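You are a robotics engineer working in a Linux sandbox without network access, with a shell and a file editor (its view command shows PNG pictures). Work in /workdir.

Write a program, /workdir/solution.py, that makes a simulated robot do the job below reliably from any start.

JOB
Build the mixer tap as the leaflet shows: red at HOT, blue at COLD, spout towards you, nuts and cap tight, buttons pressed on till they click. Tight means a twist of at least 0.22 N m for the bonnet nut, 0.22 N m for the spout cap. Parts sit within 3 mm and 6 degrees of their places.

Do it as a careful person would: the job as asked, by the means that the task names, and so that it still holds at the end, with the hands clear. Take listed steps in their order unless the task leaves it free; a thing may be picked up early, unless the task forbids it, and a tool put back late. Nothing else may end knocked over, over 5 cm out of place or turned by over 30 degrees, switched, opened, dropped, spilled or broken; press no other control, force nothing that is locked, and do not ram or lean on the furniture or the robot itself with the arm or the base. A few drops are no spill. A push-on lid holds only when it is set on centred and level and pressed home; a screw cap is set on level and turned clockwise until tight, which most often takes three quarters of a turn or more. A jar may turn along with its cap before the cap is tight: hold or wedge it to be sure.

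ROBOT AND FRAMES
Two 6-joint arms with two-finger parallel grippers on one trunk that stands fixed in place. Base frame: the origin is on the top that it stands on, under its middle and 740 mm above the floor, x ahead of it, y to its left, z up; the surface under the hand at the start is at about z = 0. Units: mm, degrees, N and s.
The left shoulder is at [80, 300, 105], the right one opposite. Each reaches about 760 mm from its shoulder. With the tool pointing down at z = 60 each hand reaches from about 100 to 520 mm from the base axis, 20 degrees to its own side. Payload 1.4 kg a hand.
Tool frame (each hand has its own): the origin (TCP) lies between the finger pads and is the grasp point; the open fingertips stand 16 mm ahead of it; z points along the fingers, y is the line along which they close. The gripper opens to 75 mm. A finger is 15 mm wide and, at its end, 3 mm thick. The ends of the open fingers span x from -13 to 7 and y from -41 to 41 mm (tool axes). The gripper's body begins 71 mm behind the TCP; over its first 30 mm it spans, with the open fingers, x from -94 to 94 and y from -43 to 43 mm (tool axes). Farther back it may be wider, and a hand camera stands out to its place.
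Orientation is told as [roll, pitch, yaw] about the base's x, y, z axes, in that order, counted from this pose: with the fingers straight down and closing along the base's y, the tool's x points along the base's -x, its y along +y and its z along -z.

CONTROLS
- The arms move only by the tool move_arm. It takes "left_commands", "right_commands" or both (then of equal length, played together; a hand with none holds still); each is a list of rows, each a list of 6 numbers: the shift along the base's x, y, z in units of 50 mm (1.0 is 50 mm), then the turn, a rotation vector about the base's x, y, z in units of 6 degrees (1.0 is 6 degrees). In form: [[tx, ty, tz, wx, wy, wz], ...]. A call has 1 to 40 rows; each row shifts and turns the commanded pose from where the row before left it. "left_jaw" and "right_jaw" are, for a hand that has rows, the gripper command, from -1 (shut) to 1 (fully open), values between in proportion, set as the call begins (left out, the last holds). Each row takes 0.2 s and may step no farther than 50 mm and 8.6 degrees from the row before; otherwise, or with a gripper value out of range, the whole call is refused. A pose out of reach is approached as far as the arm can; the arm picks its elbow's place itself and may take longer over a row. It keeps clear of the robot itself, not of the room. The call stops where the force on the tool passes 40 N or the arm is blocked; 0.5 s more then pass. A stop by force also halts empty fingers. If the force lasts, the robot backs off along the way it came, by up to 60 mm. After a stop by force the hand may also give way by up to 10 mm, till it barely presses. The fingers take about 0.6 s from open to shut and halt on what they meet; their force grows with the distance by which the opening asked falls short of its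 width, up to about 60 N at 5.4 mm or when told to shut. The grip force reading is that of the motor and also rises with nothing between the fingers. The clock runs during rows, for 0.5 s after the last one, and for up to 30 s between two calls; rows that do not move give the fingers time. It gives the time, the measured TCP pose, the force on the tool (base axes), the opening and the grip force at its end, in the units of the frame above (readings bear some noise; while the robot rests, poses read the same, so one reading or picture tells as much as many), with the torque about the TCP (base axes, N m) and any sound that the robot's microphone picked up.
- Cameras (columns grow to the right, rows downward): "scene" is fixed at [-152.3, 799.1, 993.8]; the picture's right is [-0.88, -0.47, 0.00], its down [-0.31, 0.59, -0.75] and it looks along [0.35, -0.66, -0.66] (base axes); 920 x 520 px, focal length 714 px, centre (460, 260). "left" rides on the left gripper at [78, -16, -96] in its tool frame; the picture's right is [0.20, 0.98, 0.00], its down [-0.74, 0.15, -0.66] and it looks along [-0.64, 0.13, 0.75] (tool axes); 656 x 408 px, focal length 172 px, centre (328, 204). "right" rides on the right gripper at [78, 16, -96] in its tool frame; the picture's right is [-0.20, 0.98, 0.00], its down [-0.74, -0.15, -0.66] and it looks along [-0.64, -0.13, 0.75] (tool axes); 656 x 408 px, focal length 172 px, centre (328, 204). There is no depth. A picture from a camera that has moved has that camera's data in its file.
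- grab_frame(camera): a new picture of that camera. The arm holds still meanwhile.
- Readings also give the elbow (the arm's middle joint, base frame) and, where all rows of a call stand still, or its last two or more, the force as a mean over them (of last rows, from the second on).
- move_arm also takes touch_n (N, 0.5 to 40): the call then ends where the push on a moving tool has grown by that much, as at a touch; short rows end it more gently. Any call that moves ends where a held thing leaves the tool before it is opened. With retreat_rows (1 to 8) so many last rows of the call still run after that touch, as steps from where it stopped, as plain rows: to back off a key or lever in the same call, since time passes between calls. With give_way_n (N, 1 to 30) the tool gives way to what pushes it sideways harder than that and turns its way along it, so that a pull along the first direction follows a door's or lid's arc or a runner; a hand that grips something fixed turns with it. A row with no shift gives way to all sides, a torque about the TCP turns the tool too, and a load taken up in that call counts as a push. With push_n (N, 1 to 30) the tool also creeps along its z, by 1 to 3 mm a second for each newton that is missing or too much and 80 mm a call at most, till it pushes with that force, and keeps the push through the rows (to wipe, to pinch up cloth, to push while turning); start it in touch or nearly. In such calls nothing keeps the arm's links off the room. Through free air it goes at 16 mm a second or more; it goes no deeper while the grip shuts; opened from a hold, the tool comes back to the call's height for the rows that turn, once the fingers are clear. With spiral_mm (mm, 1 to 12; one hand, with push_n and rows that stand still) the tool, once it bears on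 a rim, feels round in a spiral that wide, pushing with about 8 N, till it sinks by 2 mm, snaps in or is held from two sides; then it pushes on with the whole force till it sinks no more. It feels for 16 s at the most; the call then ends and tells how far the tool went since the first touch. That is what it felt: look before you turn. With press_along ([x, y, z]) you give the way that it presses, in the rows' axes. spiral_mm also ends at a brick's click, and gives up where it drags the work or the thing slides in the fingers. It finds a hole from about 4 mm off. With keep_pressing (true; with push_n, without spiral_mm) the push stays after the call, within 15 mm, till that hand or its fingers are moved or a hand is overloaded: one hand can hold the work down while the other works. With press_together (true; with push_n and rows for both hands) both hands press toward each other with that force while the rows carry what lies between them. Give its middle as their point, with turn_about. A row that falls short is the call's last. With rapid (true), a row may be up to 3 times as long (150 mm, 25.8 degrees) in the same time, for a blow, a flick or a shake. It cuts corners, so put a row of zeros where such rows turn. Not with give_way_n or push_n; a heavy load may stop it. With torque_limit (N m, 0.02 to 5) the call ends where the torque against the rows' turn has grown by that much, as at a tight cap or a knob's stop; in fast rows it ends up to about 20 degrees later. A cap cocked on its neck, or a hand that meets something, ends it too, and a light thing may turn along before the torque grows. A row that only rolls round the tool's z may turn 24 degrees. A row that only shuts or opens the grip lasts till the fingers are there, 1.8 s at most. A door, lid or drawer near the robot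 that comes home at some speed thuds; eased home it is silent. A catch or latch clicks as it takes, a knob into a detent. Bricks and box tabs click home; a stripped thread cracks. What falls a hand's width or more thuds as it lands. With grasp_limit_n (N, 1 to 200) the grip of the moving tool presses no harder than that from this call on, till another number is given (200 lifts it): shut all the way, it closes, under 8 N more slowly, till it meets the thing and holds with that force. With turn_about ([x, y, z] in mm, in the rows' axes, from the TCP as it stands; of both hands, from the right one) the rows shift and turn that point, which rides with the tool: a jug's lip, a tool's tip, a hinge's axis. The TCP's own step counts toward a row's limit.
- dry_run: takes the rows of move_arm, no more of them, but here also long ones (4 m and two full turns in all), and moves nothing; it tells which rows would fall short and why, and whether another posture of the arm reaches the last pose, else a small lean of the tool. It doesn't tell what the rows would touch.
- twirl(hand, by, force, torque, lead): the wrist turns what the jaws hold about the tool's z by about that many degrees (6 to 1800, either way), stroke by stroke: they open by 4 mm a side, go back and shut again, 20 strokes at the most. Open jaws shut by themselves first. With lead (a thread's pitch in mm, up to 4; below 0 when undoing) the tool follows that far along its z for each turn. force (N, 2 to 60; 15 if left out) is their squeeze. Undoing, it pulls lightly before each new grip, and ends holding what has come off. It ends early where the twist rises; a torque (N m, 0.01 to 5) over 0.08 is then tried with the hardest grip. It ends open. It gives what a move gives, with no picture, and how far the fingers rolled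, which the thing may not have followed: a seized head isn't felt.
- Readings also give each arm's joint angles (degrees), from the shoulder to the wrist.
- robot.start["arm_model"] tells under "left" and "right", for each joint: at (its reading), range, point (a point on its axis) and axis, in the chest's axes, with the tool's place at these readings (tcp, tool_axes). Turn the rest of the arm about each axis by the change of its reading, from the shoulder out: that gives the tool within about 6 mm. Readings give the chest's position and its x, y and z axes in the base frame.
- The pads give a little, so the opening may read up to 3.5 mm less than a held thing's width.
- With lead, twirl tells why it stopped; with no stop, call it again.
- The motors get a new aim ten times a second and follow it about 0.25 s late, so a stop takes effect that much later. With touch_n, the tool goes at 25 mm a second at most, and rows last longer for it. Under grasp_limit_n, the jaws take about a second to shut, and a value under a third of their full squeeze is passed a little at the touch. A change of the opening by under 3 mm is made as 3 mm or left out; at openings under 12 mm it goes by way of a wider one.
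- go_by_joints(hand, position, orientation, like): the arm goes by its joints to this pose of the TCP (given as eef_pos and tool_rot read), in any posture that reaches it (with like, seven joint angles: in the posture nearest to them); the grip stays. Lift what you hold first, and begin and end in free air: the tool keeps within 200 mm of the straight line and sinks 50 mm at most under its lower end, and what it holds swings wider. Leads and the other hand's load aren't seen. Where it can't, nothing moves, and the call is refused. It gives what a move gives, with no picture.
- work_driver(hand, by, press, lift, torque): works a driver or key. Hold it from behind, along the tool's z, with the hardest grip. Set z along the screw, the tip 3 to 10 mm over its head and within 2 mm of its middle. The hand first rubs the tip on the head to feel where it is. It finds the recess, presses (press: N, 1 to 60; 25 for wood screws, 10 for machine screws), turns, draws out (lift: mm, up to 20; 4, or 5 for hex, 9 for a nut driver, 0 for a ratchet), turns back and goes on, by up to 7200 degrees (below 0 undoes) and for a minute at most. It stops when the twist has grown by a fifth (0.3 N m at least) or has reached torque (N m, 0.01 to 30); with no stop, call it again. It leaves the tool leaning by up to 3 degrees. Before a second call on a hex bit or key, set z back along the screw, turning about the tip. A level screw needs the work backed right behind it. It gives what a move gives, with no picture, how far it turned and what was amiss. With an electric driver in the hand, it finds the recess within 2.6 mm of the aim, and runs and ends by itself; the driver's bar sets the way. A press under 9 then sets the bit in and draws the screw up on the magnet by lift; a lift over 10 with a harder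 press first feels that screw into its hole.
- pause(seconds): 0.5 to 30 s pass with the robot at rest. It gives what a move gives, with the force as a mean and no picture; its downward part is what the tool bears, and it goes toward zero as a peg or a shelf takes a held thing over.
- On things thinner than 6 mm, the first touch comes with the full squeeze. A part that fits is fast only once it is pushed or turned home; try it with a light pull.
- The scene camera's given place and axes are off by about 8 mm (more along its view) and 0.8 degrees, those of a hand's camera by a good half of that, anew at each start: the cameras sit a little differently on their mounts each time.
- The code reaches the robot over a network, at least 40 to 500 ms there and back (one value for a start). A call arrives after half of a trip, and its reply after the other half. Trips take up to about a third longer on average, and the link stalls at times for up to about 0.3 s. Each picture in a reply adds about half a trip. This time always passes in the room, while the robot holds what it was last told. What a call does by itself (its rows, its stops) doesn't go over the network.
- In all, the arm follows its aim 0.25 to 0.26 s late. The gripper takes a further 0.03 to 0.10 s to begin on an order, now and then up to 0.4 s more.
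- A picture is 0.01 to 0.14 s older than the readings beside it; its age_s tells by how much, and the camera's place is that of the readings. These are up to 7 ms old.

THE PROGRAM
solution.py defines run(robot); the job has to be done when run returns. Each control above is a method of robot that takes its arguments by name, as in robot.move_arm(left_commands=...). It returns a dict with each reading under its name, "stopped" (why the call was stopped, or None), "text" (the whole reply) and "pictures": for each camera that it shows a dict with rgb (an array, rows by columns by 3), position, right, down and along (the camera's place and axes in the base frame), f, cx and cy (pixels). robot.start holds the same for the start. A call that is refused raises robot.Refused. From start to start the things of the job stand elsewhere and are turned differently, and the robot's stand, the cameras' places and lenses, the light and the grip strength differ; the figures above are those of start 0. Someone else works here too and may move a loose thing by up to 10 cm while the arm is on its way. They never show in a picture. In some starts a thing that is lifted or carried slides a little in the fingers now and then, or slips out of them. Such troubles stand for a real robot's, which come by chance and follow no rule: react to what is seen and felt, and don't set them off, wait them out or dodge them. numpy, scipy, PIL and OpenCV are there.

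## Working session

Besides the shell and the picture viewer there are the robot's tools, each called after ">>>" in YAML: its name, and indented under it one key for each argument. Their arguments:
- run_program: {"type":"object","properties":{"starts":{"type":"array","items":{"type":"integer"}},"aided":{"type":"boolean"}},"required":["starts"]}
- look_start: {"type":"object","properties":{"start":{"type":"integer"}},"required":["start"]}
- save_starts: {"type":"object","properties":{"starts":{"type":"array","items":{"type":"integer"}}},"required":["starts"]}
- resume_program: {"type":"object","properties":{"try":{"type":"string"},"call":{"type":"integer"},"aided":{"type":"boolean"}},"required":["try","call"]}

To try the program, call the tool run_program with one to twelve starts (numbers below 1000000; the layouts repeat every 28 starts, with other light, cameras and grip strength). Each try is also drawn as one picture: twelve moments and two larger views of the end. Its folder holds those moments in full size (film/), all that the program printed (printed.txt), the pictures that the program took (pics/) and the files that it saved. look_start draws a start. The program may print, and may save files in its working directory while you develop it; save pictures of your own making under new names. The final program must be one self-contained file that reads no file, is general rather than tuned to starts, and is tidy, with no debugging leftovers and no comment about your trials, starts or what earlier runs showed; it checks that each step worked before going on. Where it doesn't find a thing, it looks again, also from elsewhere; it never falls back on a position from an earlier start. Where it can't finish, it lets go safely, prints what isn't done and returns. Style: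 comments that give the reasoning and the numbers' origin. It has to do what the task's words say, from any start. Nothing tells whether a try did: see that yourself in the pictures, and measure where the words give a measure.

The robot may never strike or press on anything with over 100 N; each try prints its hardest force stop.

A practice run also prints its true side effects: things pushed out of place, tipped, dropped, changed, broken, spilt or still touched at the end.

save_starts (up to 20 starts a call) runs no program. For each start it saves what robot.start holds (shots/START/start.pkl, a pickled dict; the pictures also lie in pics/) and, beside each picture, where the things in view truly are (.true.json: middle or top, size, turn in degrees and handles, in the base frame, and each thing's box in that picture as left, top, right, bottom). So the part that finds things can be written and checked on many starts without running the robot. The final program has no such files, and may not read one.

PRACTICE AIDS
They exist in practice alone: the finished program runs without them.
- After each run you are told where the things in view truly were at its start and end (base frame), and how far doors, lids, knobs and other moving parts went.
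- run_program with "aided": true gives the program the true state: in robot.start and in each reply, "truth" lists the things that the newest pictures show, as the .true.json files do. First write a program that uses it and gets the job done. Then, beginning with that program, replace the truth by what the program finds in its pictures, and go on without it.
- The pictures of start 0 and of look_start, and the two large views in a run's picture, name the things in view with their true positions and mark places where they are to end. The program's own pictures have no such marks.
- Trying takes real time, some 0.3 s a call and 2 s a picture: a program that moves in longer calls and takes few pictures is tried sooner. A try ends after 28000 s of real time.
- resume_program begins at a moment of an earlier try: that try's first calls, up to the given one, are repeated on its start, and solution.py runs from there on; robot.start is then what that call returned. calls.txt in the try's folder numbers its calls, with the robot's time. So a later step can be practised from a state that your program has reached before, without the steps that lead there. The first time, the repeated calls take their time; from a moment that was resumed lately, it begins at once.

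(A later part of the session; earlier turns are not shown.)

```bash
cd /workdir && cat src/60_job*
```

```text
# ---------------------------------------------------------------------------- the job

class Kind(NamedTuple):
    """How a kind of part is found, held and mounted; lengths in mm."""
    stands: float    # height of its foot as it is laid out
    width: float     # between the fingers
    tips: float      # height of the fingertips over its foot: low to hold it, high to let it in
    spare: float     # how much higher they may be if something is in the way
    lean: int        # degrees that the hand may lean and still push it home without tilting it
    gates: tuple     # heights of its foot at which it meets a post or a stem
    lowest: float = 0        # and at which the fingers can take it no farther
    headings: tuple = ROUND  # to try in the search


STEM_TOP = 113
KINDS = {  # in the order of the search: large and plain things first
    "base plate": Kind(14, 55, -3, 4.7, 40, (MIDDLE_TOP, SIDE_TOP), 34.5, LONG),
    "deck cover": Kind(0, 58, 4, 6, 40, (MIDDLE_TOP, SIDE_TOP), 0, LONG),
    "spout": Kind(8, 41, 4, 8, 35, (MIDDLE_TOP,), 0, POINTED),
    "bell cover": Kind(0, 51, 8, 10, 25, (STEM_TOP, 80)),
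    "tap knob": Kind(0, 43, 5, 10, 20, (STEM_TOP,)),
    "spout cap": Kind(0, 40, 3, 5, 20, (MIDDLE_TOP,), MIDDLE_TOP - 3),
    "bonnet nut": Kind(0, 39, 2.5, 6, 15, (STEM_TOP, STEM_TOP - 10, SIDE_TOP), SIDE_TOP - 3),
    "bearing ring": Kind(0, 41, 1.5, 3.3, 20, (MIDDLE_TOP,)),
    "hot cartridge": Kind(6, 10, 34, 12, 10, (SIDE_TOP,)),
    "cold cartridge": Kind(6, 10, 34, 12, 10, (SIDE_TOP,)),
    "diverter": Kind(6, 15, 16, 5, 10, (MIDDLE_TOP,), 95),
    "hot button": Kind(0, 20, 2.5, 4, 10, (STEM_TOP,)),
    "cold button": Kind(0, 20, 2.5, 4, 10, (STEM_TOP,)),
    "valve seat": Kind(0, 19, 5, 1.8, 10, (SIDE_TOP,), 70.2),
}
REVERSIBLE = ("valve seat", "bearing ring", "tap knob", "diverter")  # their two ends are alike
# How much higher than usual the fingers hold these to screw them on. A stroke of twirl ends up
# to 3 mm higher or lower; under a nut there is room, under the cap lies a ring that drags the spout.
SCREWED = {"bonnet nut": -4, "spout cap": 2}
THREAD = 2  # mm a turn

# The leaflet's steps: the part, its post and the height of its foot when it is home.
HOT, MIDDLE, COLD = PITCH, 0.0, -PITCH
LEAFLET = [("base plate", MIDDLE, BOARD), ("deck cover", MIDDLE, 35.2),
           ("valve seat", HOT, 38), ("valve seat", COLD, 38),
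           ("hot cartridge", HOT, 47.5), ("cold cartridge", COLD, 47.5),
           ("bonnet nut", HOT, 65.8), ("bonnet nut", COLD, 65.8),
           ("bell cover", HOT, 51), ("bell cover", COLD, 51),
           ("tap knob", HOT, 84.3), ("tap knob", COLD, 84.3),
           ("hot button", HOT, 108.5), ("cold button", COLD, 108.5),
           ("diverter", MIDDLE, 80), ("bearing ring", MIDDLE, 51), ("spout", MIDDLE, 59.3),
           ("bearing ring", MIDDLE, 91.7), ("spout cap", MIDDLE, 99)]

# Places (x, y, z), yaws and leans from which the hands' cameras cover the table, well above
# the tallest post; the last of each is where that hand waits while the other one works.
ROUNDS = {
    "right": [((330, -200, 155), 0, 5), ((330, -90, 155), 45, 8), ((400, -20, 150), 25, 25),
              ((220, -60, 150), 20, 0), ((190, -220, 150), 10, 0), ((210, -370, 150), -20, 0),
              ((340, -370, 150), -15, 5), ((450, -340, 150), -10, 20), ((430, -190, 155), 10, 20),
              ((230, -300, 160), 0, 3)],
    "left": [((540, 200, 120), -20, 35), ((470, 170, 140), -10, 20), ((330, 200, 140), 0, 5), ((300, 60, 140), -50, 10),
             ((200, 190, 140), -10, 0), ((210, 410, 165), 30, 3)],
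}


class Handle(NamedTuple):
    """A stretch of a part that the fingers can close on, in the part's frame."""
    tips: np.ndarray  # the point of its axis that the fingertips reach down to
    axes: np.ndarray  # z is that axis
    width: float
    spare: float


def usual_handle(part):
    kind = KINDS[part.name]
    return Handle(kind.tips * UP, np.eye(3), kind.width, kind.spare)


def handles(part):
    """Where a part can be taken as it lies now, to be put somewhere else."""
    usual = usual_handle(part)
    if part.name == "spout":  # the tube serves to roll it, and if the hub is hemmed in
        tube = [Handle(np.array([x, 0, 10.8 - 0.3 * x]), aligning(UP, np.array([1, 0, -0.3])), 18, 3)
                for x in (-60, -85)]
        return [usual] * int(slant(part.R) < 35) + tube
    if KINDS[part.name].headings == LONG:
        return [usual._replace(tips=usual.tips + (0, y, 0)) for y in (0, 45, -45)]
    if slant(part.R) > 135:
        return [usual._replace(tips=(part.shape.top - min(6, 0.2 * part.shape.top)) * UP, axes=OVER)]
    return [usual]


class Hold(NamedTuple):
    """How the hand sits on a handle: its yaw about the axis and its lean from it, in degrees."""
    handle: Handle
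    yaw: float
    lean: float

    def axes(self):
        return self.handle.axes @ attitude(self.yaw, self.lean)

    def centre(self):
        """The pads' last 5 mm lie on the axis; a fingertip is 14 mm wide."""
        height = 5 * np.cos(self.lean * RAD) + 7 * abs(np.sin(self.lean * RAD))
        return self.handle.tips + height * self.handle.axes[:, 2]


class Plan(NamedTuple):
    cost: float
    take: Hold
    put: Hold
    tilt: float  # degrees by which the part is still tilted when it is let go


class Grasp:
    """The hand round a part that has the pose p, R, opened wider than the part by the gape."""

    def __init__(self, arm, part, p, R, hold, obstacles, gape=10):
        self.hold, self.opening, self.R = hold, min(75, hold.handle.width + gape), R @ hold.axes()
        self.p = p + R @ hold.centre() - 11 * self.R[:, 2]
        self.up = unit(UP - self.R[2, 1] * self.R[:, 1])  # the steepest way out, along the pads
        # The fingertips stay 1 mm above what is under them, the rest 3 degrees off the table.
        cloud = hand_cloud(arm.side, self.opening)
        points = cloud @ self.R.T + self.p
        low = -(points[:, 2] + 0.06 * cloud[:, 2]).min()
        self.lift = max(0, obstacles.lifts(points)[0] + 1.6, low) / self.up[2]
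        self.p = self.p + min(self.lift, 12) * self.up
        self.room = obstacles.clearance(cloud @ self.R.T + self.p)
        along = abs(self.up @ R @ hold.handle.axes[:, 2])
        self.fits = (self.room >= 0 and self.lift * along < hold.handle.spare
                     and self.lift ** 2 * (1 - along ** 2) < 4.7 ** 2)  # the pads still cover the axis
        top = max(part.shape.summit(p, R), (p + R @ hold.centre())[2] + hold.handle.width / 2 * (along < 0.7))
        self.hover = (top + 8 - (self.p + 16 * self.R[:, 2])[2]) / self.up[2]

    def pose(self, up=0.0):
        return self.p + up * self.up, self.R


class Job:
    def __init__(self, robot):
        self.scene = Scene()
        self.right, self.left = (Arm(robot, self.scene, name) for name in ("right", "left"))
        self.body = self.scene.add("body", SHAPES["body"], swell=0)
        self.body.loose = False
        self.parts = [self.scene.add(name, SHAPES[name]) for name, _, _ in LEAFLET]
        self.spout = next(part for part in self.parts if part.name == "spout")
        self.steps = list(LEAFLET)  # those that are still to do
        self.ground = None

    # ------------------------------------------------------------------------ looking round

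    def standing(self, but=None):
        return [thing for thing in self.scene.known() if thing.hand is None and thing is not but]

    def obstacles(self, but=None, apart_from=None):
        return Obstacles(relief(self.standing(but), self.ground, apart_from))

    def around(self, part, handle):
        """What the hand has to keep clear of as it takes a part; at the spout's hub, the tube counts."""
        return self.obstacles(None, part.p) if part is self.spout and not handle.tips[0] else self.obstacles(part)

    def survey(self):
        scene, views = self.scene, []
        for arm in (self.right, self.left):
            arm.go(arm.line(np.r_[arm.p[:2] - (15, 0), 150], attitude(0, 8), 30), rest=0)
            for place, yaw, lean in ROUNDS[arm.name]:
                arm.go(arm.line(np.array(place, float), attitude(yaw, lean), 35), rest=3)
                views.append(arm.look())
                if self.body.p is None:
                    self.find_body(views[-1])
            if self.body.p is None:
                raise Trouble("the tap's body is not to be seen")
        scene.pin(self.body)
        for _ in range(2):  # each part that is found places the cameras better for the rest
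            self.review(views)
            search = Search(scene, views)
            for name in KINDS:
                for part in self.parts:
                    if part.name == name and part.p is None:
                        self.find(part, search)
            scene.props = [Thing("prop", PROPS[part.name], part.p, part.R)
                           for part in self.standing() if part.name in PROPS]
        for part in self.parts:
            if part.p is None:
                self.glimpse(part, views)
        self.ground, self.right.wall = furniture(search, self.standing() + scene.props)

    def review(self, views):
        """Fits the scene to earlier pictures once more."""
        for view in views:
            self.scene.absorb(view)
        for arm in (self.right, self.left):
            arm.note(arm.reply)

    def find_body(self, view):
        """The red and the blue label tell roughly where the body is; its edges do the rest."""
        headings = [turn(angle * UP) for angle in range(-45, 46, 3)]
        found = Search(self.scene, [view]).by_colour(self.body.shape, 0, headings, 1.0)
        if found and found[0][0] > 0.6:
            self.scene.put(self.body, *found[0][1:], (25, 25, 0, 0, 0, 6))
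            self.scene.absorb(view)

    def find(self, part, search):
        """Looks for a part that stands as it was laid out."""
        kind = KINDS[part.name]
        attitudes = [turn(angle * UP) for angle in kind.headings]
        found = search.candidates(part.shape, kind.stands, attitudes, relief(self.standing()) < kind.stands + 3)
        found = [guess for guess in found if guess[0] > 0.45 and guess[1] > 0.33]
        if found:
            self.scene.put(part, *max(found, key=lambda guess: guess[0] * guess[1] ** 2)[2:], (2, 2, 0.2, 0, 0, 1))

    def glimpse(self, part, views):
        """Looks for a part that stands on the table in each picture by itself, and tells whether it
        is there: far from the known things the cameras are placed too badly to agree."""
        kind = KINDS[part.name]
        if kind.stands or kind.headings != ROUND:
            return False
        free = cv2.dilate(relief(self.standing() + self.scene.props, self.ground), disc(20)) == 0
        for place, _ in part.tried:  # a hand has been there in vain
            free &= np.linalg.norm(GRID - place[:2], axis=2) > 30
        found = [guess for view in views
                 for guess in Search(self.scene, [view]).candidates(part.shape, 0, [np.eye(3)], free)
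                 if guess[0] > 0.55 and guess[1] > 0.48]
        if found:
            self.scene.put(part, *max(found, key=lambda guess: guess[0] * guess[1] ** 2)[2:], (10, 10, 0.2, 0, 0, 1))
            self.review(sorted(views, key=lambda view: np.linalg.norm(view.eye - part.p)))
        return bool(found)

    def seek(self, part):
        """Looks for a part in any pose: round where it was lost, then all over the table."""
        part.sought, views = True, []
        everywhere = [(arm, np.array(place, float), yaw, lean) for arm in (self.right, self.left)
                      for place, yaw, lean in ROUNDS[arm.name]]

        def search(stops, near, within):
            views.extend(filter(None, (self.view_from(*stop) for stop in stops)))
            return Search(self.scene, views).fallen(part.shape, tumbles(KINDS[part.name].headings), near,
                                                    within, relief(self.standing(), self.ground))

        for stops, within in ((self.three_sides(part.last_place, 150), 130), (everywhere, 700)):
            score, p, R = search(stops, part.last_place, within)
            if 0.3 < score < 0.7:  # clutter scores up to 0.45, a clear view of the part over 0.7
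                score, p, R = search(self.three_sides(p + R @ part.shape.cloud.mean(0), 105), p, 50)
            if score < 0.55 and self.glimpse(part, views):
                return
            if score > 0.45:
                if part.name in REVERSIBLE and slant(R) > 90:
                    p, R = p + part.shape.top * R[:, 2], R @ OVER
                if abs(R[2, 2]) > 0.99 and p[2] + part.shape.lowest(R) < 3 and part is not self.spout:
                    R = aligning(R[:, 2], np.sign(R[2, 2]) * UP) @ R  # flat on the table
                    self.scene.put(part, np.r_[p[:2], -part.shape.lowest(R)], R, (2, 2, 0.2, 0, 0, 1))
                else:
                    self.scene.put(part, p, R, (1.5, 1.5, 1.5, 4, 4, 4))
                part.missed = np.linalg.norm(p - part.last_place) < 8
                return self.review(views)

    def three_sides(self, near, height):
        """Viewpoints round a place, for the nearer hand."""
        arm = self.right if near[1] < 30 else self.left
        base = arm.chain.points[0] * (1, 1, 0)
        out = (near - base) * (1, 1, 0)
        above = base + np.clip(np.linalg.norm(out) - 20, 170, 460) * unit(out) + height * UP
        return [(arm, above, arm.bearing(near) + yaw, 5) for yaw in (70, 0, -70)]

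    def view_from(self, arm, place, yaw, lean):
        """A picture from a place, or None. If it must, the hand leans farther outwards, or
        keeps higher or nearer to the middle of the table."""
        inwards, obstacles = unit(((300, -150 * arm.side, 0) - place) * (1, 1, 0)), self.obstacles()
        for shift, height, more in product((0, 40, 80), (place[2], 150), (0, 8, 16, 24, 32)):
            p = np.r_[(place + shift * inwards)[:2], height]
            R = turn(-more * turn(arm.bearing(p) * UP)[:, 1]) @ attitude(yaw, lean)
            if arm.reaches(p, R, 1) and obstacles.clearance(hand_cloud(arm.side, 75) @ R.T + p) >= 5:
                try:
                    self.travel(arm, p, R, 75)
                    return arm.look()
                except Trouble as trouble:
                    print(f"Leaving out a viewpoint: {trouble}.")
        return None

    def watch(self, arm):
        """Takes a picture, and gives up the place of any loose part that it should show well but doesn't."""
        view = arm.look()
        gone = [thing for thing, marks in view.sight.items()
                if thing.loose and not thing.missed and thing.hand is None and thing.support < 0.27
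                and len(marks) > 20 and np.linalg.norm(thing.p - view.eye) < 300 and view.inside(thing.middle(), 50)]
        for thing in gone:
            thing.lose()
        if gone:
            raise Trouble(f"the {gone[0].name} is not where it was")
        return view
< truncated lines 289-455 >
...t / 2.5)))

    def set_down(self, arm, p, R, hold, tilt=0):
        """Leaves the held part at the pose p, R; from a tilt it rocks there by itself."""
        part, held = arm.load, hold._replace(lean=hold.lean + tilt)
        tilted = R @ hold.axes() @ held.axes().T
        rim = part.shape.lowest(R) - part.shape.lowest(tilted)

        def pose(z):
            return self.over(arm, held, p + (rim + z) * UP, tilted)

        self.travel(arm, *pose(12))
        arm.look()
        arm.settle(*pose(6), within=1.5, tries=2)
        arm.touch(*pose(-2), 6)
        spread = (3, 3, 0.2, 0, 0, 1) if abs(R[2, 2]) > 0.996 else (3, 3, 1, 4, 4, 4)
        self.let_go(arm, np.r_[part.pose()[0][:2], p[2]], R, spread)
        self.confirm(arm, part)

    def move_aside(self, part, shun=None):
        """Moves a part to a clear spot, righting it as far as that goes; tells whether a hand could."""
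        for (R, *limits), handle in product(self.rests(part), handles(part)):
            spot = self.relay_spot(part, R, shun)
            if spot is None:
                continue
            plans = [(self.plan(arm, part, handle, spot, R, 15, *limits), arm) for arm in (self.left, self.right)]
            plans = [(plan, arm) for plan, arm in plans if plan]
            if plans:
                plan, arm = min(plans, key=lambda pair: pair[0].cost)
                turned = max(slant(part.R), slant(R)) > 30
                self.take(arm, part, plan.take)
                self.set_down(arm, spot, R, plan.put, plan.tilt)
                if turned:  # it may have rolled, or its ends may have been mistaken for each other
                    part.lose()
                    self.seek(part)
                if part.p is None:
                    raise Trouble(f"the {part.name} has got away")
                return True
        return False

    def relay(self, part):
        """Moves a part to where the right hand can take it well, or else what hems it in."""
        def apart(other):
            ours, theirs = (thing.shape.cloud[::3] @ thing.R.T + thing.p for thing in (part, other))
            return np.linalg.norm(ours[:, None, :2] - theirs[:, :2], axis=2).min()

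        others = sorted((other for other in self.standing(part) if other.loose and apart(other) < 50), key=apart)
        if not (self.move_aside(part) or any(self.move_aside(other, part.p) for other in others)):
            part.lose()  # a new look may show it otherwise
            raise Trouble(f"neither hand can take the {part.name}")

    # ------------------------------------------------------------------------ mounting

    def insert(self, axis, home, hold):
        """Threads the part in the right hand on to its post and takes it as far down as it can."""
        arm, part = self.right, self.right.load
        kind, clicks = KINDS[part.name], arm.clicks

        def pose(z):
            return self.over(arm, hold, axis + z * UP, self.body.R)

        def foot():
            return part.pose()[0] - axis

        def align(z):
            for _ in range(3):
                if np.linalg.norm(foot()[:2]) < 0.5 and foot()[2] < z + 4:
                    break
                arm.settle(*pose(z), within=0.4, tries=2)
                arm.look()

        def arrived(gate, end):
            arm.look()
            return arm.clicks > clicks or foot()[2] < end + min(4, (gate - end) / 2)

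        part.tried.append((axis, heading(pose(0)[1])))
        # The first look is from high enough for a part that has slid down on the way.
        self.travel(arm, *pose(kind.gates[0] + (17 if arm.reaches(*pose(kind.gates[0] + 17), 1) else 9)))
        arm.look()
        borne = home > kind.lowest or part.name in SCREWED
        higher = (((0, 0, 11) - part.p) @ part.R - hold.centre())[2]  # than the fingers were to hold it
        depth = max(home, kind.lowest - (not borne) * higher)
        for gate, end in zip(kind.gates, [gate + 4 for gate in kind.gates[1:]] + [depth]):
            # Where something bears the part at the end, aim past it: the arm gives by 3 N a mm.
            beyond = 4 * (end == depth and borne)
            for _ in range(4):
                align(gate + 3)
                arm.touch(*pose(end - beyond), 10)
                if arrived(gate, end):
                    break
                if part.name != "valve seat" or foot()[2] > gate - 1:
                    arm.push(10, 3, spiral_mm=3)
                    if arrived(gate, end):
                        break
                arm.go(arm.line(*pose(gate + 4), 6))
                arm.look()
            else:
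                arm.go(arm.line(*pose(kind.gates[0] + 9), 6))
                raise Trouble(f"the {part.name} does not go down its post")

    def place(self, part, axis, home):
        """Takes a part and leaves it on its post."""
        kind, arm = KINDS[part.name], self.right
        depth = max(home, kind.lowest)

        def direct():
            return self.plan(arm, part, usual_handle(part), axis + depth * UP, self.body.R,
                             kind.gates[0] + 9 - depth, kind.lean)

        plan = direct()
        if not self.spout.loose and self.covered(part) < 90 and (plan is None or plan.cost > 30):
            self.swivel(45 * np.sign((part.p - axis) @ self.body.R[:, 1]), within=6)
            plan = direct()
        for _ in range(4):
            if plan is None:
                self.relay(part)
                plan = direct()
        if plan is None:
            raise Trouble(f"the hand finds no way to mount the {part.name}")
        self.take(arm, part, plan.take)
        self.insert(axis, home, plan.put)
        rests = part.pose()[0][2] if part.name in SCREWED else home
        part.loose = False
        self.let_go(arm, axis + rests * UP, self.body.R, (0.5, 0.5, 1.5, 0.7, 0.7, 1.5 * (kind.headings != ROUND)))
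        if part.name != "valve seat":  # that drops out of sight; the cartridge's height will tell
            self.confirm(arm, part)

    def stroke(self, part, axis, hold, by, **options):
        """Turns a threaded part with one stroke of the wrist; the hand drifts with each, so it
        is centred first. Tells whether the twist stopped it."""
        arm = self.right
        grasp = Grasp(arm, part, axis + part.p[2] * UP, np.eye(3), hold, self.obstacles(part), 20)
        arm.settle(*grasp.pose(SCREWED[part.name]), within=0.8)
        reply = arm.call("twirl", hand=arm.name, by=by, lead=np.sign(by) * THREAD, **options)
        arm.lose_step()
        if arm.opening < grasp.opening - 8:
            arm.send([], rest=4, opening=grasp.opening)
        return "torque asked" in reply["text"]

    def tighten(self, part, axis, home):
        """Turns until the twist passes 0.35 N m twice running: 0.22 and a margin for the friction."""
        arm, tight = self.right, 0
        part.R = np.eye(3)
        holds = [Hold(usual_handle(part), yaw, 0) for yaw in (60, 30, 45, 75, 90)]
        best = self.best_grasp(arm, part, part.p, part.R, holds, self.obstacles(part))
        hold = best[1].hold if best else holds[0]
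        self.approach(arm, part, hold)
        for _ in range(18):  # the threads take some ten strokes
            tight = (tight + 1) * self.stroke(part, axis, hold, 110, force=25, torque=0.35)
            self.scene.put(part, axis + max(home, part.p[2] - 0.5 * (not tight)) * UP, np.eye(3),
                           (0.5, 0.5, 1, 0.5, 0.5, 0))
            arm.look()
            if tight == 2:
                return self.withdraw(arm, part)
        raise Trouble(f"the {part.name} does not get tight")

    def slacken(self, part, axis):
        part.R, hold = np.eye(3), Hold(usual_handle(part), -50, 0)
        self.approach(self.right, part, hold)
        self.stroke(part, axis, hold, -110, force=60)
        self.withdraw(self.right, part)

    def press(self, part, clicks):
        """Presses a button home with the shut fingertips, harder if it hasn't clicked."""
        arm = self.right
        R = attitude(heading(arm.R), 5)

        def pose(z):
            return part.p + z * UP - 16 * R[:, 2], R

        self.travel(arm, *pose(22))
        arm.send([], rest=5, opening=0, grasp_limit_n=15)
        for force in (20, 30):
            arm.look()
            arm.settle(*pose(15))
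            arm.touch(*pose(7), 4)
            arm.push(force, 8)
            arm.go(arm.line(*pose(24), 5))
            if arm.clicks > clicks:
                break
        else:
            print(f"The {part.name} was pressed with {force} N, but no click was heard.")
        arm.send([], rest=4, opening=50)
        self.confirm(arm, part)

    def over_tube(self, angle, up):
        """The tool's pose over the spout at an angle; at up = 0 the tips are 5 mm under the tube's middle."""
        yaw = heading(self.body.R) + angle
        return self.spout.p + turn(yaw * UP) @ (-110, 0, 58 + up), attitude(yaw)

    def spout_angle(self):
        """Looks along the mounted spout: degrees by which it is turned anticlockwise from the front."""
        self.travel(self.right, *self.over_tube(self.spout_turn(), 27), 40)
        self.confirm(self.right, self.spout)
        return self.spout_turn()

    def spout_turn(self):
        return wrapped(heading(self.spout.R) - heading(self.body.R))

    def swivel(self, goal, within):
        """Turns the mounted spout to an angle, its tube loosely between the fingers."""
        arm, spout = self.right, self.spout
        for lag in (0.7, 1.5, 2.5, 2.5):  # the fingers' play, and more if the soft arm falls short
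            begin = self.spout_angle()
            if abs(begin - goal) < within:
                return
            end = goal + lag * np.sign(goal - begin)
            arm.settle(*self.over_tube(begin, 27), within=2)
            arm.go(arm.line(*self.over_tube(begin, 0), 8))
            arm.send([], rest=5, opening=19.5)
            arm.go([self.over_tube(angle, 0) for angle in np.linspace(begin, end, int(abs(end - begin) / 3) + 3)[1:]])
            arm.settle(*self.over_tube(end, 0))
            spout.R = turn((goal - begin) * UP) @ spout.R
            arm.send([], rest=4, opening=40)
            arm.rise(27)
        raise Trouble("the spout does not turn")

    def clamp_spout(self, cap, axis, home):
        """Tightens the cap. That drags the spout clockwise by 2 to 3 degrees and then locks it,
        so the spout is set off the other way first."""
        ahead = 2.5
        for _ in range(3):
            self.swivel(ahead, within=1.3)
            self.tighten(cap, axis, home)
            angle = self.spout_angle()
            if abs(angle) < 4.3:  # 6 are allowed, and the pictures tell it to one
                return
            self.slacken(cap, axis)
            ahead = np.clip(ahead - angle / 3, 0, 4)
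        self.tighten(cap, axis, home)
        print(f"The spout may be {angle:.0f} degrees off the front.")

    def mount(self, part, post, home):
        axis, clicks = self.body.p + self.body.R @ (0, post, 0), self.right.clicks
        if part.loose and np.linalg.norm(part.p - axis - home * UP) < 2.5 and slant(part.R) < 6:
            part.loose = False  # it was lost from sight, but has found its place
        if part.loose:
            self.place(part, axis, home)
        if "button" in part.name:
            self.press(part, clicks)
        if part.name == "bonnet nut":
            self.tighten(part, axis, home)
        if part.name == "spout cap":
            self.clamp_spout(part, axis, home)
        if abs(part.p[2] - home) > 2.5:
            print(f"The {part.name} sits {part.p[2] - home:.1f} mm too high.")

    def recover(self):
        """Empties both hands after a trouble. A part goes back where it was, unless that is a
        tight holder or it had fallen on to something."""
        for arm in (self.right, self.left):
            if arm.load:
                part, (p, R, hold) = arm.load, arm.taken_from
                kind = KINDS[part.name]
                if kind.headings == ROUND and (2 < slant(R) < 60 or p[2] + part.shape.lowest(R) > 2):
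                    flat = upright(R) if slant(R) < 60 else R
                    spot, holds = self.relay_spot(part, flat), [hold._replace(yaw=yaw) for yaw in YAWS]
                    best = spot is not None and self.best_grasp(arm, part, spot, flat, holds, self.obstacles(), 15)
                    if best:
                        p, R, hold = spot, flat, best[1].hold
                self.set_down(arm, p, R, hold)
            elif arm.finger_force > 10:  # after a slip they may have shut on something else
                arm.send([], rest=4, opening=arm.opening + 12)

    def do(self, part, post, home):
        for _ in range(10):
            try:
                self.recover()
                for other in [part] + self.parts:
                    if other.p is None and (other is part or not other.sought):
                        self.seek(other)
                    if part.p is None:
                        break
                else:
                    return self.mount(part, post, home)
            except Trouble as trouble:
                print(f"Trouble: {trouble}.")
            if part.p is None and part.sought:
                raise Trouble(f"the {part.name} is nowhere to be seen")
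        raise Trouble(f"the {part.name} could not be mounted")

    def covered(self, part):
        """How near a part lies to the line of the mounted spout; less is more in its way."""
        hub = self.body.p
        return np.inf if part.p is None else distance(part.p[None], hub, hub + self.body.R @ (-160, 0, 0))

    def build(self):
        self.survey()
        while self.steps:
            name, post, home = self.steps[0]
            # Of two like parts, the one that the spout would cover goes first.
            self.do(min((part for part in self.parts if part.name == name and part.loose), key=self.covered), post, home)
            self.steps.pop(0)

    def lower(self, arm):
        """Leaves a part on whatever is under it, if it could not be set down properly."""
        if arm.load:
            arm.touch(arm.p * (1, 1, 0), arm.R, 5)
            arm.load = None
            arm.send([], rest=4, opening=min(75, arm.opening + 12))
            arm.rise(40)

    def finish(self):
        """Empties the hands and takes them clear, as far as that goes."""
        for action in (self.recover, partial(self.lower, self.right), partial(self.lower, self.left),
                       partial(self.park, self.right), partial(self.park, self.left)):
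            try:
                action()
            except Trouble as trouble:
                print(f"Trouble: {trouble}.")


def run(robot):
    job = Job(robot)
    try:
        job.build()
    except Exception as trouble:  # whatever it is, the hands still have to let go
        print(f"Giving up: {trouble}.")
    job.finish()
    if job.steps:
        print("Not done:", ", ".join(name for name, _, _ in job.steps) + ".")
    else:
        print("The tap is built.")
```

```bash
cd /workdir && sed -n 286,458p src/60_job.py
```

```text
        if gone:
            raise Trouble(f"the {gone[0].name} is not where it was")
        return view

    def confirm(self, arm, part):
        view = self.watch(arm)
        if part is self.spout and not part.loose and part in view.sight:
            self.scene.swing(part, view)
        if (part.support or 0) < 0.35:
            part.lose()
            raise Trouble(f"the {part.name} is not where it should be")

    # ------------------------------------------------------------------------ planning

    @staticmethod
    def best_grasp(arm, part, p, R, holds, obstacles, rise=None):
        """The cost of the best of some holds on a part at p, R, coming from above, and its grasp."""
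        options = []
        for hold in holds:
            tool = R @ hold.axes()
            aside = abs(wrapped(heading(tool) - arm.bearing(p + R @ hold.centre())))
            if aside > 112 or tool[2, 2] > -0.45:
                continue
            grasp = Grasp(arm, part, p, R, hold, obstacles)
            failures = sum(np.linalg.norm((p - place)[:2]) < 15 and abs(wrapped(heading(tool) - failed)) < 20
                           for place, failed in part.tried)
            if grasp.fits:
                cost = 60 / (grasp.room + 1.5) + aside / 20 + 20 * abs(tool[2, 1]) + 2 * grasp.lift + 5 * failures
                options.append((cost, grasp))
        for cost, grasp in sorted(options, key=lambda option: option[0]):
            poses = [grasp.pose(rise or grasp.hover), grasp.pose()]
            if all(arm.reaches(*pose, 3, grasp.opening) for pose in poses) and arm.may_visit(poses):
                return cost, grasp
        return None

    def plan(self, arm, part, handle, p, R, rise, most, slack=0):
        """The cheapest way for a hand that leans at most so far from a handle's axis to take a
        part and set it down at the pose p, R, coming from so many mm above. The part may stay
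        tilted by the slack."""
        here, there, best = self.around(part, handle), self.obstacles(part, p if p[2] > BOARD - 1 else None), None
        choices = {ROUND: [(YAWS, YAWS)],
                   LONG: [([by], [by + end]) for by in (90, -90) for end in (0, 180)],
                   POINTED: [([by], [by]) for by in (YAWS if handle.tips[0] else range(-40, 41, 10))]}
        slopes = np.array([slant(axes @ handle.axes) for axes in (part.R, R)])

        def effort(lean):
            """The nearer to straight down the hand points, the better."""
            return np.abs(abs(lean) - slopes).sum() / 4

        for lean in sorted(range(-most, most + 1, 5), key=effort):
            if best and best.cost < effort(lean) + 7:
                break
            tilt = np.clip(lean - np.sign(lean) * slopes[1], -slack, slack)
            for takes, puts in choices[KINDS[part.name].headings]:
                take = self.best_grasp(arm, part, part.p, part.R, [Hold(handle, yaw, lean) for yaw in takes], here)
                if take:
                    held = handle._replace(spare=min(handle.spare, max(4.7, take[1].lift + 1)))
                    put = self.best_grasp(arm, part, p, R, [Hold(held, yaw, lean - tilt) for yaw in puts], there, rise)
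                    if put and (best is None or take[0] + put[0] + effort(lean) < best.cost):
                        best = Plan(take[0] + put[0] + effort(lean), take[1].hold, put[1].hold, tilt)
        return best

    def relay_spot(self, part, R, shun=None):
        """A clear spot on the table between the two arms for a part with the axes R, or None."""
        free = (relief(self.standing(part), self.ground) == 0).astype(np.uint8)
        room = np.minimum(cv2.distanceTransform(free, cv2.DIST_L2, 5) * CELL, 35)
        cloud = part.shape.cloud @ R.T
        footprint = np.zeros((201, 201), np.uint8)
        cv2.fillConvexPoly(footprint, cv2.convexHull((cloud[:, 1::-1] / CELL + 100.5).astype(np.int32)), 1)
        room = cv2.erode(room, footprint)
        merit = room - 0.2 * np.linalg.norm(GRID + cloud[:, :2].mean(0) - (240, 0), axis=2) - 999 * (room < 5)
        if shun is not None:
            merit -= 999 * (np.linalg.norm(GRID - shun[:2], axis=2) < 110)
        if merit.max() > -999:
            return np.r_[GRID[np.unravel_index(merit.argmax(), merit.shape)], -part.shape.lowest(R)]
        return None

    def rests(self, part):
        """The attitudes to leave a part in, the best first, each with the limits for plan().

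        The hand rights a toppled part by leaning one way as it takes it and the other way as it
        sets it down. That turns it by a right angle at most and works only for some ways of lying,
        so it may be laid such a way first."""
        if part is self.spout:  # off its cradle it stands on its nozzle, 11 degrees nose down
            return [(turn(way * UP) @ turn([0, -11, 0]), 110, 0) for way in (0, 40, -40, 80, -80)]
        if KINDS[part.name].headings == LONG:
            return [(turn(way * UP) @ upright(part.R), 45, 0) for way in (0, 30, -30, 60, -60, 90)]
        if slant(part.R) < 30:
            return [(upright(part.R), 55, 0)]
        lying = [aligning(UP, turn(way * UP)[:, 0]) for way in (240, 0, 120, 45, 60, 180, 300)]
        radius = part.shape.cloud[:, 0].max()
        if slant(part.R) > 135:  # on its side it rocks back if its middle leans by some 2 mm
            return [(R, 60, 1.1 / radius / RAD) for R in lying] + [(OVER, 55, 0)]
        tipping = np.arctan2(radius, part.shape.top / 2) / RAD
        return [(upright(part.R), 75, 0.45 * tipping)] + [(R, 120, 0) for R in lying]

    # ------------------------------------------------------------------------ taking

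    def travel(self, arm, p, R, opening=None):
        self.park(self.left if arm is self.right else self.right)
        arm.go(arm.route(p, R, self.obstacles(), opening), opening=opening)

    def park(self, arm):
        place, yaw, lean = ROUNDS[arm.name][-1]
        if np.linalg.norm(arm.p - place) > 25:
            arm.go(arm.route(np.array(place, float), attitude(yaw, lean), self.obstacles()))

    def approach(self, arm, part, hold):
        """Brings the open fingers down round a part, steering by the pictures."""
        around = self.around(part, hold.handle)

        def grasp():
            return Grasp(arm, part, part.p, part.R, hold, around, gape)

        for gape in (22, 16, 10):
            if grasp().fits and grasp().room >= 5:
                break
        part.tried.append((part.p, heading(grasp().R)))
        top = grasp().hover
        self.travel(arm, *grasp().pose(top), grasp().opening)
        self.confirm(arm, part)
        arm.settle(*grasp().pose(top), within=gape / 4 - 1, tries=2)
        arm.go(arm.line(*grasp().pose(2.5), 10))
        self.confirm(arm, part)
        arm.settle(*grasp().pose(), within=0.8)

    def take(self, arm, part, hold):
        self.approach(arm, part, hold)
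        opening, handle = arm.opening, hold.handle
        arm.send([], rest=5, opening=0, grasp_limit_n=200 if part is self.spout or handle.tips[1] else 40)
        if abs(arm.opening + 1.5 - handle.width) > 4:  # the pads give by about 1.5 mm
            arm.send([], rest=4, opening=opening)
            part.lose()
            raise Trouble(f"the fingers did not close on the {part.name}")
        # The pads centre the handle and square it to themselves.
        centre, R = (part.p + part.R @ hold.centre() - arm.p) @ arm.R, arm.R.T @ part.R
        axis = R @ handle.axes[:, 2]
        R = aligning(axis, axis * (1, 0, 1)) @ R
        if KINDS[part.name].headings == LONG:
            R = aligning(R[:, 0], np.array([0, np.sign(R[1, 0]), 0])) @ R
        arm.load, arm.gripped, arm.taken_from = part, arm.opening, (part.p, part.R, hold)
        self.scene.hand_over(part, centre * (1, 0, 1) - R @ hold.centre(), R, arm)
        arm.rise(15, rest=1)
        arm.look()
        part.firm = max(part.support or 0, 0.5)

    @staticmethod
    def over(arm, hold, p, R):
        """The tool's pose that brings the part it holds to the pose p, R."""
        part, tool = arm.load, R @ hold.axes()
        tool = aligning(tool @ part.R[:, 2], R[:, 2]) @ tool
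        if KINDS[part.name].headings != ROUND:
            off = heading((tool @ part.R).T @ R)
            tool = turn(wrapped(2 * off) / 2 * R[:, 2]) @ tool
        return p - tool @ part.p, tool

    def let_go(self, arm, p, R, spread):
        """Opens the fingers and takes them off the part, which comes to rest at p with the slant of R."""
        part, arm.load = arm.load, None
        held = part.pose()[1]
        self.scene.put(part, p, aligning(held[:, 2], R[:, 2]) @ held, spread)
        arm.send([], rest=4, opening=min(75, arm.gripped + 11.5))
        self.withdraw(arm, part)

    @staticmethod
    def withdraw(arm, part):
        """Draws the open fingers up along their pads till they are clear of a part."""
        up = unit(UP - arm.R[2, 1] * arm.R[:, 1])
        height = max(8, part.shape.summit(part.p, part.R) + 10 - (arm.p + 16 * arm.R[:, 2])[2])
        arm.go(arm.line(arm.p + height / up[2] * up, arm.R, min(10, height / 2.5)))

    def set_down(self, arm, p, R, hold, tilt=0):
        """Leaves the held part at the pose p, R; from a tilt it rocks there by itself."""
```

```bash
cd /workdir && cat src/50_arm.py src/40_room.py
```

```text
# ---------------------------------------------------------------------------- moving

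@lru_cache(None)
def hand_cloud(side, opening):
    """Points all over the hand; a finger's slanted back touches things sooner than it seems to."""
    camera = Solid([(x, side * y, z) for x in (60, 98) for y in (2, 34) for z in (-125, -78)])
    back = [(-13, 0, 13), (-13, 2, 13), (-85, 0, -54), (-85, 25, -54), (-45, 0, -54), (-45, 20, -54)]
    backs = [Solid([(x, sign * (opening / 2 + out), z) for x, out, z in back]) for sign in (1, -1)]
    return np.vstack([hand_shape(side, opening).cloud, camera.surface(10), *(solid.surface() for solid in backs)])


def row(pose, next_pose):
    """The row of move_arm that leads from one pose to the next."""
    return np.r_[(next_pose[0] - pose[0]) / 50, turn_of(next_pose[1] @ pose[1].T) / 6]


class Arm(Model):
    """Moves the tool to true poses: the model turns them into the readings to aim for."""
    # Degrees by which friction leaves each joint short of its aim.
    FRICTION = np.array([0.1, 0.1, 0.1, 0.4, 0.5, 0.45])
    # dry_run objects where the hand comes this near to the shoulder's axis or to the upper arm's.
    SHOULDER, UPPER_ARM = 49, 22

    def __init__(self, robot, scene, name):
        super().__init__(scene, robot.start, name)
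        self.robot, self.scene = robot, scene
        self.order = self.read  # the pose last commanded; rows are steps from it
        self.in_step = False    # whether that is known exactly: a stop leaves it anywhere near
        self.load = self.gripped = self.taken_from = None
        self.clicks = 0
        self.reply = robot.start
        self.wall = -np.inf     # y of the wall on the right, once it has been seen

    def bearing(self, p):
        x, y, _ = p - self.chain.points[0]
        return np.arctan2(y, x) / RAD

    def joints_for(self, p, R, margin):
        """The joint readings at which the tool truly has this pose; None if out of reach."""
        tilt, shift = self.stand()
        bearing = self.bearing(p)
        # The left arm's joints are the mirror image of the right one's.
        seed = np.array([self.side * bearing, 20, 75, 65, 90, self.side * wrapped(bearing - heading(R))])
        q, reached = self.chain.inverse(tilt.T @ (p - shift), tilt.T @ R, seed)
        q = q - self.bent(q - self.bent(q)[0])[0]
        return q if reached and self.chain.margin(q) > margin and q[2] > 15 else None

    def reaches(self, p, R, margin, opening=75):
        """Whether a pose is so many degrees within the joints' ranges, with the hand off the
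        robot and the arm off the wall."""
        q = self.joints_for(p, R, margin)
        # The elbow is straight at 14 degrees; near that, the soft arm steers badly.
        if q is None or q[2] < 35 + 5 * margin:
            return False
        at, tool, axes, (base, shoulder, elbow, pitch, yaw, _) = self.chain.forward(q)
        points = hand_cloud(self.side, opening) @ tool.T + at
        # The joints' housings reach 55 mm from their axes; the yaw motor sticks out by 58 mm.
        rightmost = min(elbow[1] - 55, pitch[1] - 55, (yaw - 22 * self.side * axes[4])[1] - 36)
        return (rightmost + self.errors[self.SHIFT][1] > self.wall + 10 + margin
                and np.linalg.norm((p - base * (1, -1, 1))[:2]) > 190  # room for the other arm
                and distance(points, shoulder * (1, 1, 0), shoulder) > self.SHOULDER + margin / 3
                and distance(points, shoulder, elbow) > self.UPPER_ARM)

    def allowed(self, poses, lead_in=()):
        """Whether the arm's own control would let it pass these poses. Asked only near its base,
        where reaches() is not exact."""
        if min(np.linalg.norm((p - self.chain.points[0])[:2]) for p, _ in poses) > 190:
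            return True
        if any(self.joints_for(*pose, margin=-2) is None for pose in poses):
            return False
        lead_in = [pose for pose in lead_in if self.joints_for(*pose, margin=0) is not None]
        orders = [self.order] + self.orders(lead_in + poses[::-(len(poses) // 40 + 1)][::-1])
        rows = [step.tolist() for step in map(row, orders, orders[1:])]
        try:
            text = self.robot.dry_run(**{self.name + "_commands": rows})["text"]
        except self.robot.Refused:  # too long a way to be judged
            return True
        return all(int(number) <= len(lead_in) for number in re.findall(r"row (\d+)", text))

    def may_visit(self, poses):
        """The same for poses that are come at from open space, with 3 mm to spare."""
        foot, (p, R) = self.chain.points[0] * (1, 1, 0), poses[0]
        out = unit((p - foot) * (1, 1, 0))
        lead_in = (foot + 260 * out + 100 * UP, attitude(self.bearing(p))), (p + 60 * out, R)
        return self.allowed([(p - 3 * out, R) for p, R in poses], lead_in)

    def call(self, control, **arguments):
        try:
            self.reply = getattr(self.robot, control)(**arguments)
        except self.robot.Refused as refusal:
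            raise Trouble(f"{control} was refused ({refusal})") from refusal
        self.note(self.reply)
        self.listen(self.reply)
        return self.reply

    def listen(self, reply):
        sounds = [line for line in reply["text"].splitlines() if "heard" in line]
        self.clicks += any("snap" in line or "click" in line for line in sounds)

    def lose_step(self):
        self.order, self.in_step = self.read, False

    def send(self, poses, rest=2, opening=None, **options):
        """Commands a list of poses, one a row, then rests for some rows; tells what stopped it."""
        rows, poses = [], [self.order] + poses
        for step in map(row, poses, poses[1:]):
            count = int(max(np.linalg.norm(step[:3]), np.linalg.norm(step[3:]) * 6 / 8.4) / 0.98) + 1
            rows += [(step / count).tolist()] * count
        rows += [[0.0] * 6] * rest
        if opening is not None:
            options[self.name + "_jaw"] = float(np.clip(opening / 37.5 - 1, -1, 1))
        for first in range(0, len(rows), 40):
            reply = self.call("move_arm", **{self.name + "_commands": rows[first:first + 40]}, **options)
            stopped = reply["stopped"] or ("out of reach" if "out of reach" in reply["text"] else None)
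            if self.load and ("left the tool" in reply["text"] or self.opening < self.gripped / 2):
                part, self.load = self.load, None
                part.lose()
                self.lose_step()
                raise Trouble(f"the {part.name} slipped out of the fingers")
            if stopped:
                self.lose_step()
                return stopped
        self.order = poses[-1]
        return None

    def orders(self, poses):
        """What to command for some true poses, leading each joint by its friction."""
        last, orders = self.q, []
        for p, R in poses:
            q = self.joints_for(p, R, margin=-2)
            if q is None:
                raise Trouble(f"the {self.name} hand cannot reach {p.round()}")
            if np.abs(q - last).max() > 1e-6 or not orders:
                lead = self.FRICTION * np.tanh((q - last) / 0.15)
            ordered = np.clip(q + lead, *(self.chain.limits + (0.3, -0.3)).T)
            orders.append(self.chain.forward(ordered)[:2])
            last = q
        return orders

    def follow(self, poses, rest=2, **options):
        return self.send(self.orders(poses), rest, **options)

    def go(self, poses, **options):
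        """Follows poses through free air; where the arm ends up then tells what was commanded."""
        stopped = self.follow(poses, **options)
        if stopped:
            raise Trouble(f"the {self.name} hand was stopped on its way ({stopped})")
        missed = self.q - self.joints_for(*poses[-1], margin=-9)
        ordered = self.chain.inverse(*self.order, self.q)[0]
        self.order = self.chain.forward(ordered + missed * (0.3 if self.in_step else 0.9))[:2]
        self.in_step = True

    def rise(self, height, rest=2):
        self.go(self.line(self.p + height * UP, self.R, min(10, height / 2.5)), rest=rest)

    def touch(self, p, R, force):
        """Goes slowly towards a pose until the push on the tool has grown by so many N."""
        step = min(5, np.linalg.norm(p - self.p) / 4 + 0.5)
        return self.follow(self.line(p, R, step), touch_n=force) is not None

    def push(self, force, rows, **options):
        """Presses straight down; the arm's own control then decides what is commanded."""
        self.send([], rest=rows, push_n=force, press_along=[0, 0, -1], **options)
        self.lose_step()

    def settle(self, p, R, within=0.5, tries=3):
        """Corrects the pose until the fingertips are near enough to it."""
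        for _ in range(tries):
            off = self.p - p + 12 * (self.R - R)[:, 2]
            if np.linalg.norm(off * (1, 1, 0.6)) < within:
                break
            self.go(self.line(p, R, 15))

    def line(self, p, R, step, start=None):
        """Poses on the straight way to a pose, step mm or a quarter as many degrees apart."""
        p0, R0 = start or (self.p, self.R)
        spin = turn_of(R @ R0.T)
        count = int(max(np.linalg.norm(p - p0), 4 * np.linalg.norm(spin)) / step) + 1
        return [(p0 + (p - p0) * k / count, turn(spin * k / count) @ R0) for k in range(1, count + 1)]

    def route(self, p, R, obstacles, opening=None):
        """Up, across above the obstacles, and down to a pose. If need be, the way bows out
        towards the middle of the table, and the hand does its turning there."""
        opening = min(75, 2 * np.ceil(max(self.opening, opening or 0) / 2))
        yaws = [self.bearing(at) + wrapped(heading(axes) - self.bearing(at))
                for at, axes in ((self.p, self.R), (p, R))]
        first, last = turn(-yaws[0] * UP) @ self.R, turn(-yaws[1] * UP) @ R
        spin = turn_of(last @ first.T)
        length = max(np.linalg.norm((p - self.p)[:2]), 4 * abs(yaws[1] - yaws[0]), 4 * np.linalg.norm(spin))
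        inwards = ((290, -150 * self.side, 0) - (p + self.p) / 2) * (1, 1, 0)
        # At least 45 mm up, over any part that was moved unnoticed; at 90, over the shoulder.
        for bow, (begin, end), floor in product((0, 40, 90), ((0, 1), (0, 0.6), (0.4, 1), (0.3, 0.7)), (45, 90)):
            shares = np.linspace(0, 1, int((length + 2 * bow) / (end - begin) / 14) + 2)[:, None]
            places = self.p + (p - self.p) * shares + bow * np.sin(np.pi * shares) * unit(inwards)
            levels = [turn((yaws[0] + (yaws[1] - yaws[0]) * s) * UP) @ turn(spin * s) @ first
                      for s in np.interp(shares[:, 0], (begin, end), (0, 1))]
            poses = self.crossing(places, levels, floor, obstacles, opening)
            if poses:
                # A pose that is given twice lets the lagging arm catch up at a corner.
                up = self.line(np.r_[self.p[:2], poses[0][0][2]], poses[0][1], 25)
                way = up + up[-1:] + poses[2:-1:2] + poses[-1:] * 2 + self.line(p, R, 20, poses[-1])
                if self.allowed(way):
                    return way
        raise Trouble(f"the {self.name} hand finds no way to {p.round()}")

    def crossing(self, places, levels, floor, obstacles, opening):
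        """Lifts poses clear of the obstacles, or gives None. Where the wrist cannot point down
        at that height, the hand leans outwards."""
        cloud = hand_cloud(self.side, opening)
        if self.load:
            load = self.load.shape.cloud @ self.load.R.T + self.load.p
            cloud = np.vstack([cloud, load, load + (0, 0, 6)])  # it may slide down
        bearings = [turn(self.bearing(at) * UP) for at in places]
        apart = np.abs(np.subtract.outer(*[np.arange(len(places))] * 2))
        leans = np.zeros(len(places))
        for _ in range(14):
            axes = [turn(-lean * way[:, 1]) @ level for way, level, lean in zip(bearings, levels, leans)]
            needs, kept = [], []
            for at, tool in zip(places, axes):
                points = cloud @ tool.T + at
                lifts = [lift for lift in obstacles.lifts(points) if lift < 200]  # more is a wall
                needs.append(at[2] + max([floor - points[:, 2].min(), *lifts]))
                kept.append(len(lifts))
            if min(kept) < max(1, min(3, kept[0], kept[-1])) and min(kept[1:]) < 3:
                return None
            needs = cv2.dilate(np.array(needs), np.ones((5, 1))).ravel()
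            needs[0], needs[-1] = max(needs[0], places[0, 2]), max(needs[-1], places[-1, 2])
            tops = np.minimum(np.maximum.accumulate(needs), np.maximum.accumulate(needs[::-1])[::-1])
            poses = [(np.r_[at[:2], top], tool) for at, top, tool in zip(places, tops, axes)]
            short = np.array([self.joints_for(*pose, margin=0.5) is None for pose in poses])
            if not short.any():
                return poses if all(self.reaches(*pose, 0, opening) for pose in poses[2:-2]) else None
            leans = np.max(leans + 4 * short - 3 * apart, 1)
        return None

    def look(self):
        reply = self.robot.grab_frame(camera=self.name)
        self.listen(reply)
        view = View(self, reply["pictures"][self.name])
        nudge = 0.4 * (view.tcp - self.read[0])  # each reading has its own noise, so only in part
        self.bias, self.read = self.bias + nudge, (self.read[0] + nudge, self.read[1])
        self.scene.absorb(view)
        return view


# ---------------------------------------------------------------------------- obstacles

def outline(points):
    """The cells' polygon under some points, as OpenCV draws it with four fraction bits."""
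    return cv2.convexHull(((points[:, :2] - CORNER) / CELL * 16)[:, ::-1].round().astype(np.int32))


def disc(radius):
    cells = np.arange(-int(radius / CELL), int(radius / CELL) + 1) * CELL
    return (np.hypot(*np.meshgrid(cells, cells)) <= radius + 0.5).astype(np.uint8)


def relief(things, ground=None, apart_from=None):
    """The height of the things' tops over each cell, but for solids near an upright axis."""
    heights = np.zeros(GRID.shape[:2], np.float32) if ground is None else ground.copy()
    lumps = [solid.corners @ thing.R.T + thing.p for thing in things for solid in thing.shape.solids]
    drawn = np.zeros_like(heights)
    for corners in sorted(lumps, key=lambda corners: corners[:, 2].max()):
        if apart_from is None or np.linalg.norm(corners[:, :2] - apart_from[:2], axis=1).max() > 33:
            cv2.fillConvexPoly(drawn, outline(corners), float(corners[:, 2].max()), shift=4)
    return np.maximum(heights, drawn)


def under(heights, points):
    """The values of a map (or of several) under some points."""
    cells = np.clip(((points[..., :2] - CORNER) / CELL).round().astype(int), 0, (len(XS) - 1, len(YS) - 1))
    return heights[..., cells[..., 0], cells[..., 1]]


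def gap(shape, p, R, heights):
    """How far a shape with the pose p, R floats above a relief."""
    points = shape.cloud @ R.T + p
    return (points[:, 2] - under(heights, points)).min()


def furniture(search, things):
    """Heights of all that is not a part, wherever no picture shows the table's wood, and the
    y of the wall on the right."""
    looks = list(search.looks("wood", at_height(GRID, 0)))
    seen = sum(weight > 0.03 for _, weight in looks)
    wood = np.max([share * (weight > 0.03) for share, weight in looks], 0) > 0.4
    wood = cv2.morphologyEx(wood.astype(np.uint8), cv2.MORPH_CLOSE, disc(3)) > 0
    parts = cv2.dilate(relief(things), disc(14)) > 0
    other = cv2.morphologyEx((~wood & ~parts & (seen > 0)).astype(np.uint8), cv2.MORPH_OPEN, disc(5))
    heights = 40 * other.astype(np.float32)  # the pads and plates that lie about are lower
    # Walls stand 10 mm beyond the table's right and back edges.
    right = YS[np.argmax(wood[(XS > 130) & (XS < 480)].mean(0) > 0.4)]
    back = XS[::-1][np.argmax(wood[::-1, (YS > 130) & (YS < 330)].mean(1) > 0.4)]
    heights[(GRID[..., 0] > back) | (GRID[..., 1] < right)] = 0
    heights[(GRID[..., 0] > back + 10) | (GRID[..., 1] < right - 10)] = 900
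    # The leaflet covers the table from its foot to the back, and leans back by 0.64 mm a mm.
    covered = ~wood[(XS > back - 90) & (XS < back - 30)]
    span = cv2.morphologyEx((covered.mean(0) > 0.8).astype(np.uint8), cv2.MORPH_OPEN, np.ones((80, 1)))
    span = (span.ravel() > 0) & (YS > right) & (YS < 250)
    if span.any():
        foot = XS[::-1][np.argmax(wood[::-1, span].mean(1) > 0.5)]
        slope = np.clip(8 + (XS - foot) / 0.64, 0, 270) * (XS > foot)
        heights[:, span] = np.maximum(heights[:, span] * (XS <= foot)[:, None], slope[:, None])
    for y in (300, -300):  # the arms' own bases; Arm.reaches keeps clear of what is higher
        heights[np.linalg.norm(GRID - (60, y), axis=2) < 42] = 60
    return relief(search.scene.props, heights), right - 10


class Obstacles:
    """A height map, grown by several margins, that clouds of points are tried against."""
    MARGINS = (0, 2, 5, 9, 15)

    def __init__(self, heights):
        self.heights = heights
        grown = [cv2.dilate(heights, disc(margin)) for margin in self.MARGINS]
        self.grown = np.array([h + margin * 0.7 * (h > 0) for h, margin in zip(grown, self.MARGINS)])

    def lifts(self, points):
        """For each margin: how far the points would have to rise to keep it."""
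        return (under(self.grown, points) - points[:, 2]).max(1)

    def clearance(self, points):
        """The widest margin that the points keep, or -1 if they touch something."""
        return max([-1] + [m for m, lift in zip(self.MARGINS, self.lifts(points)) if lift <= 0])
```

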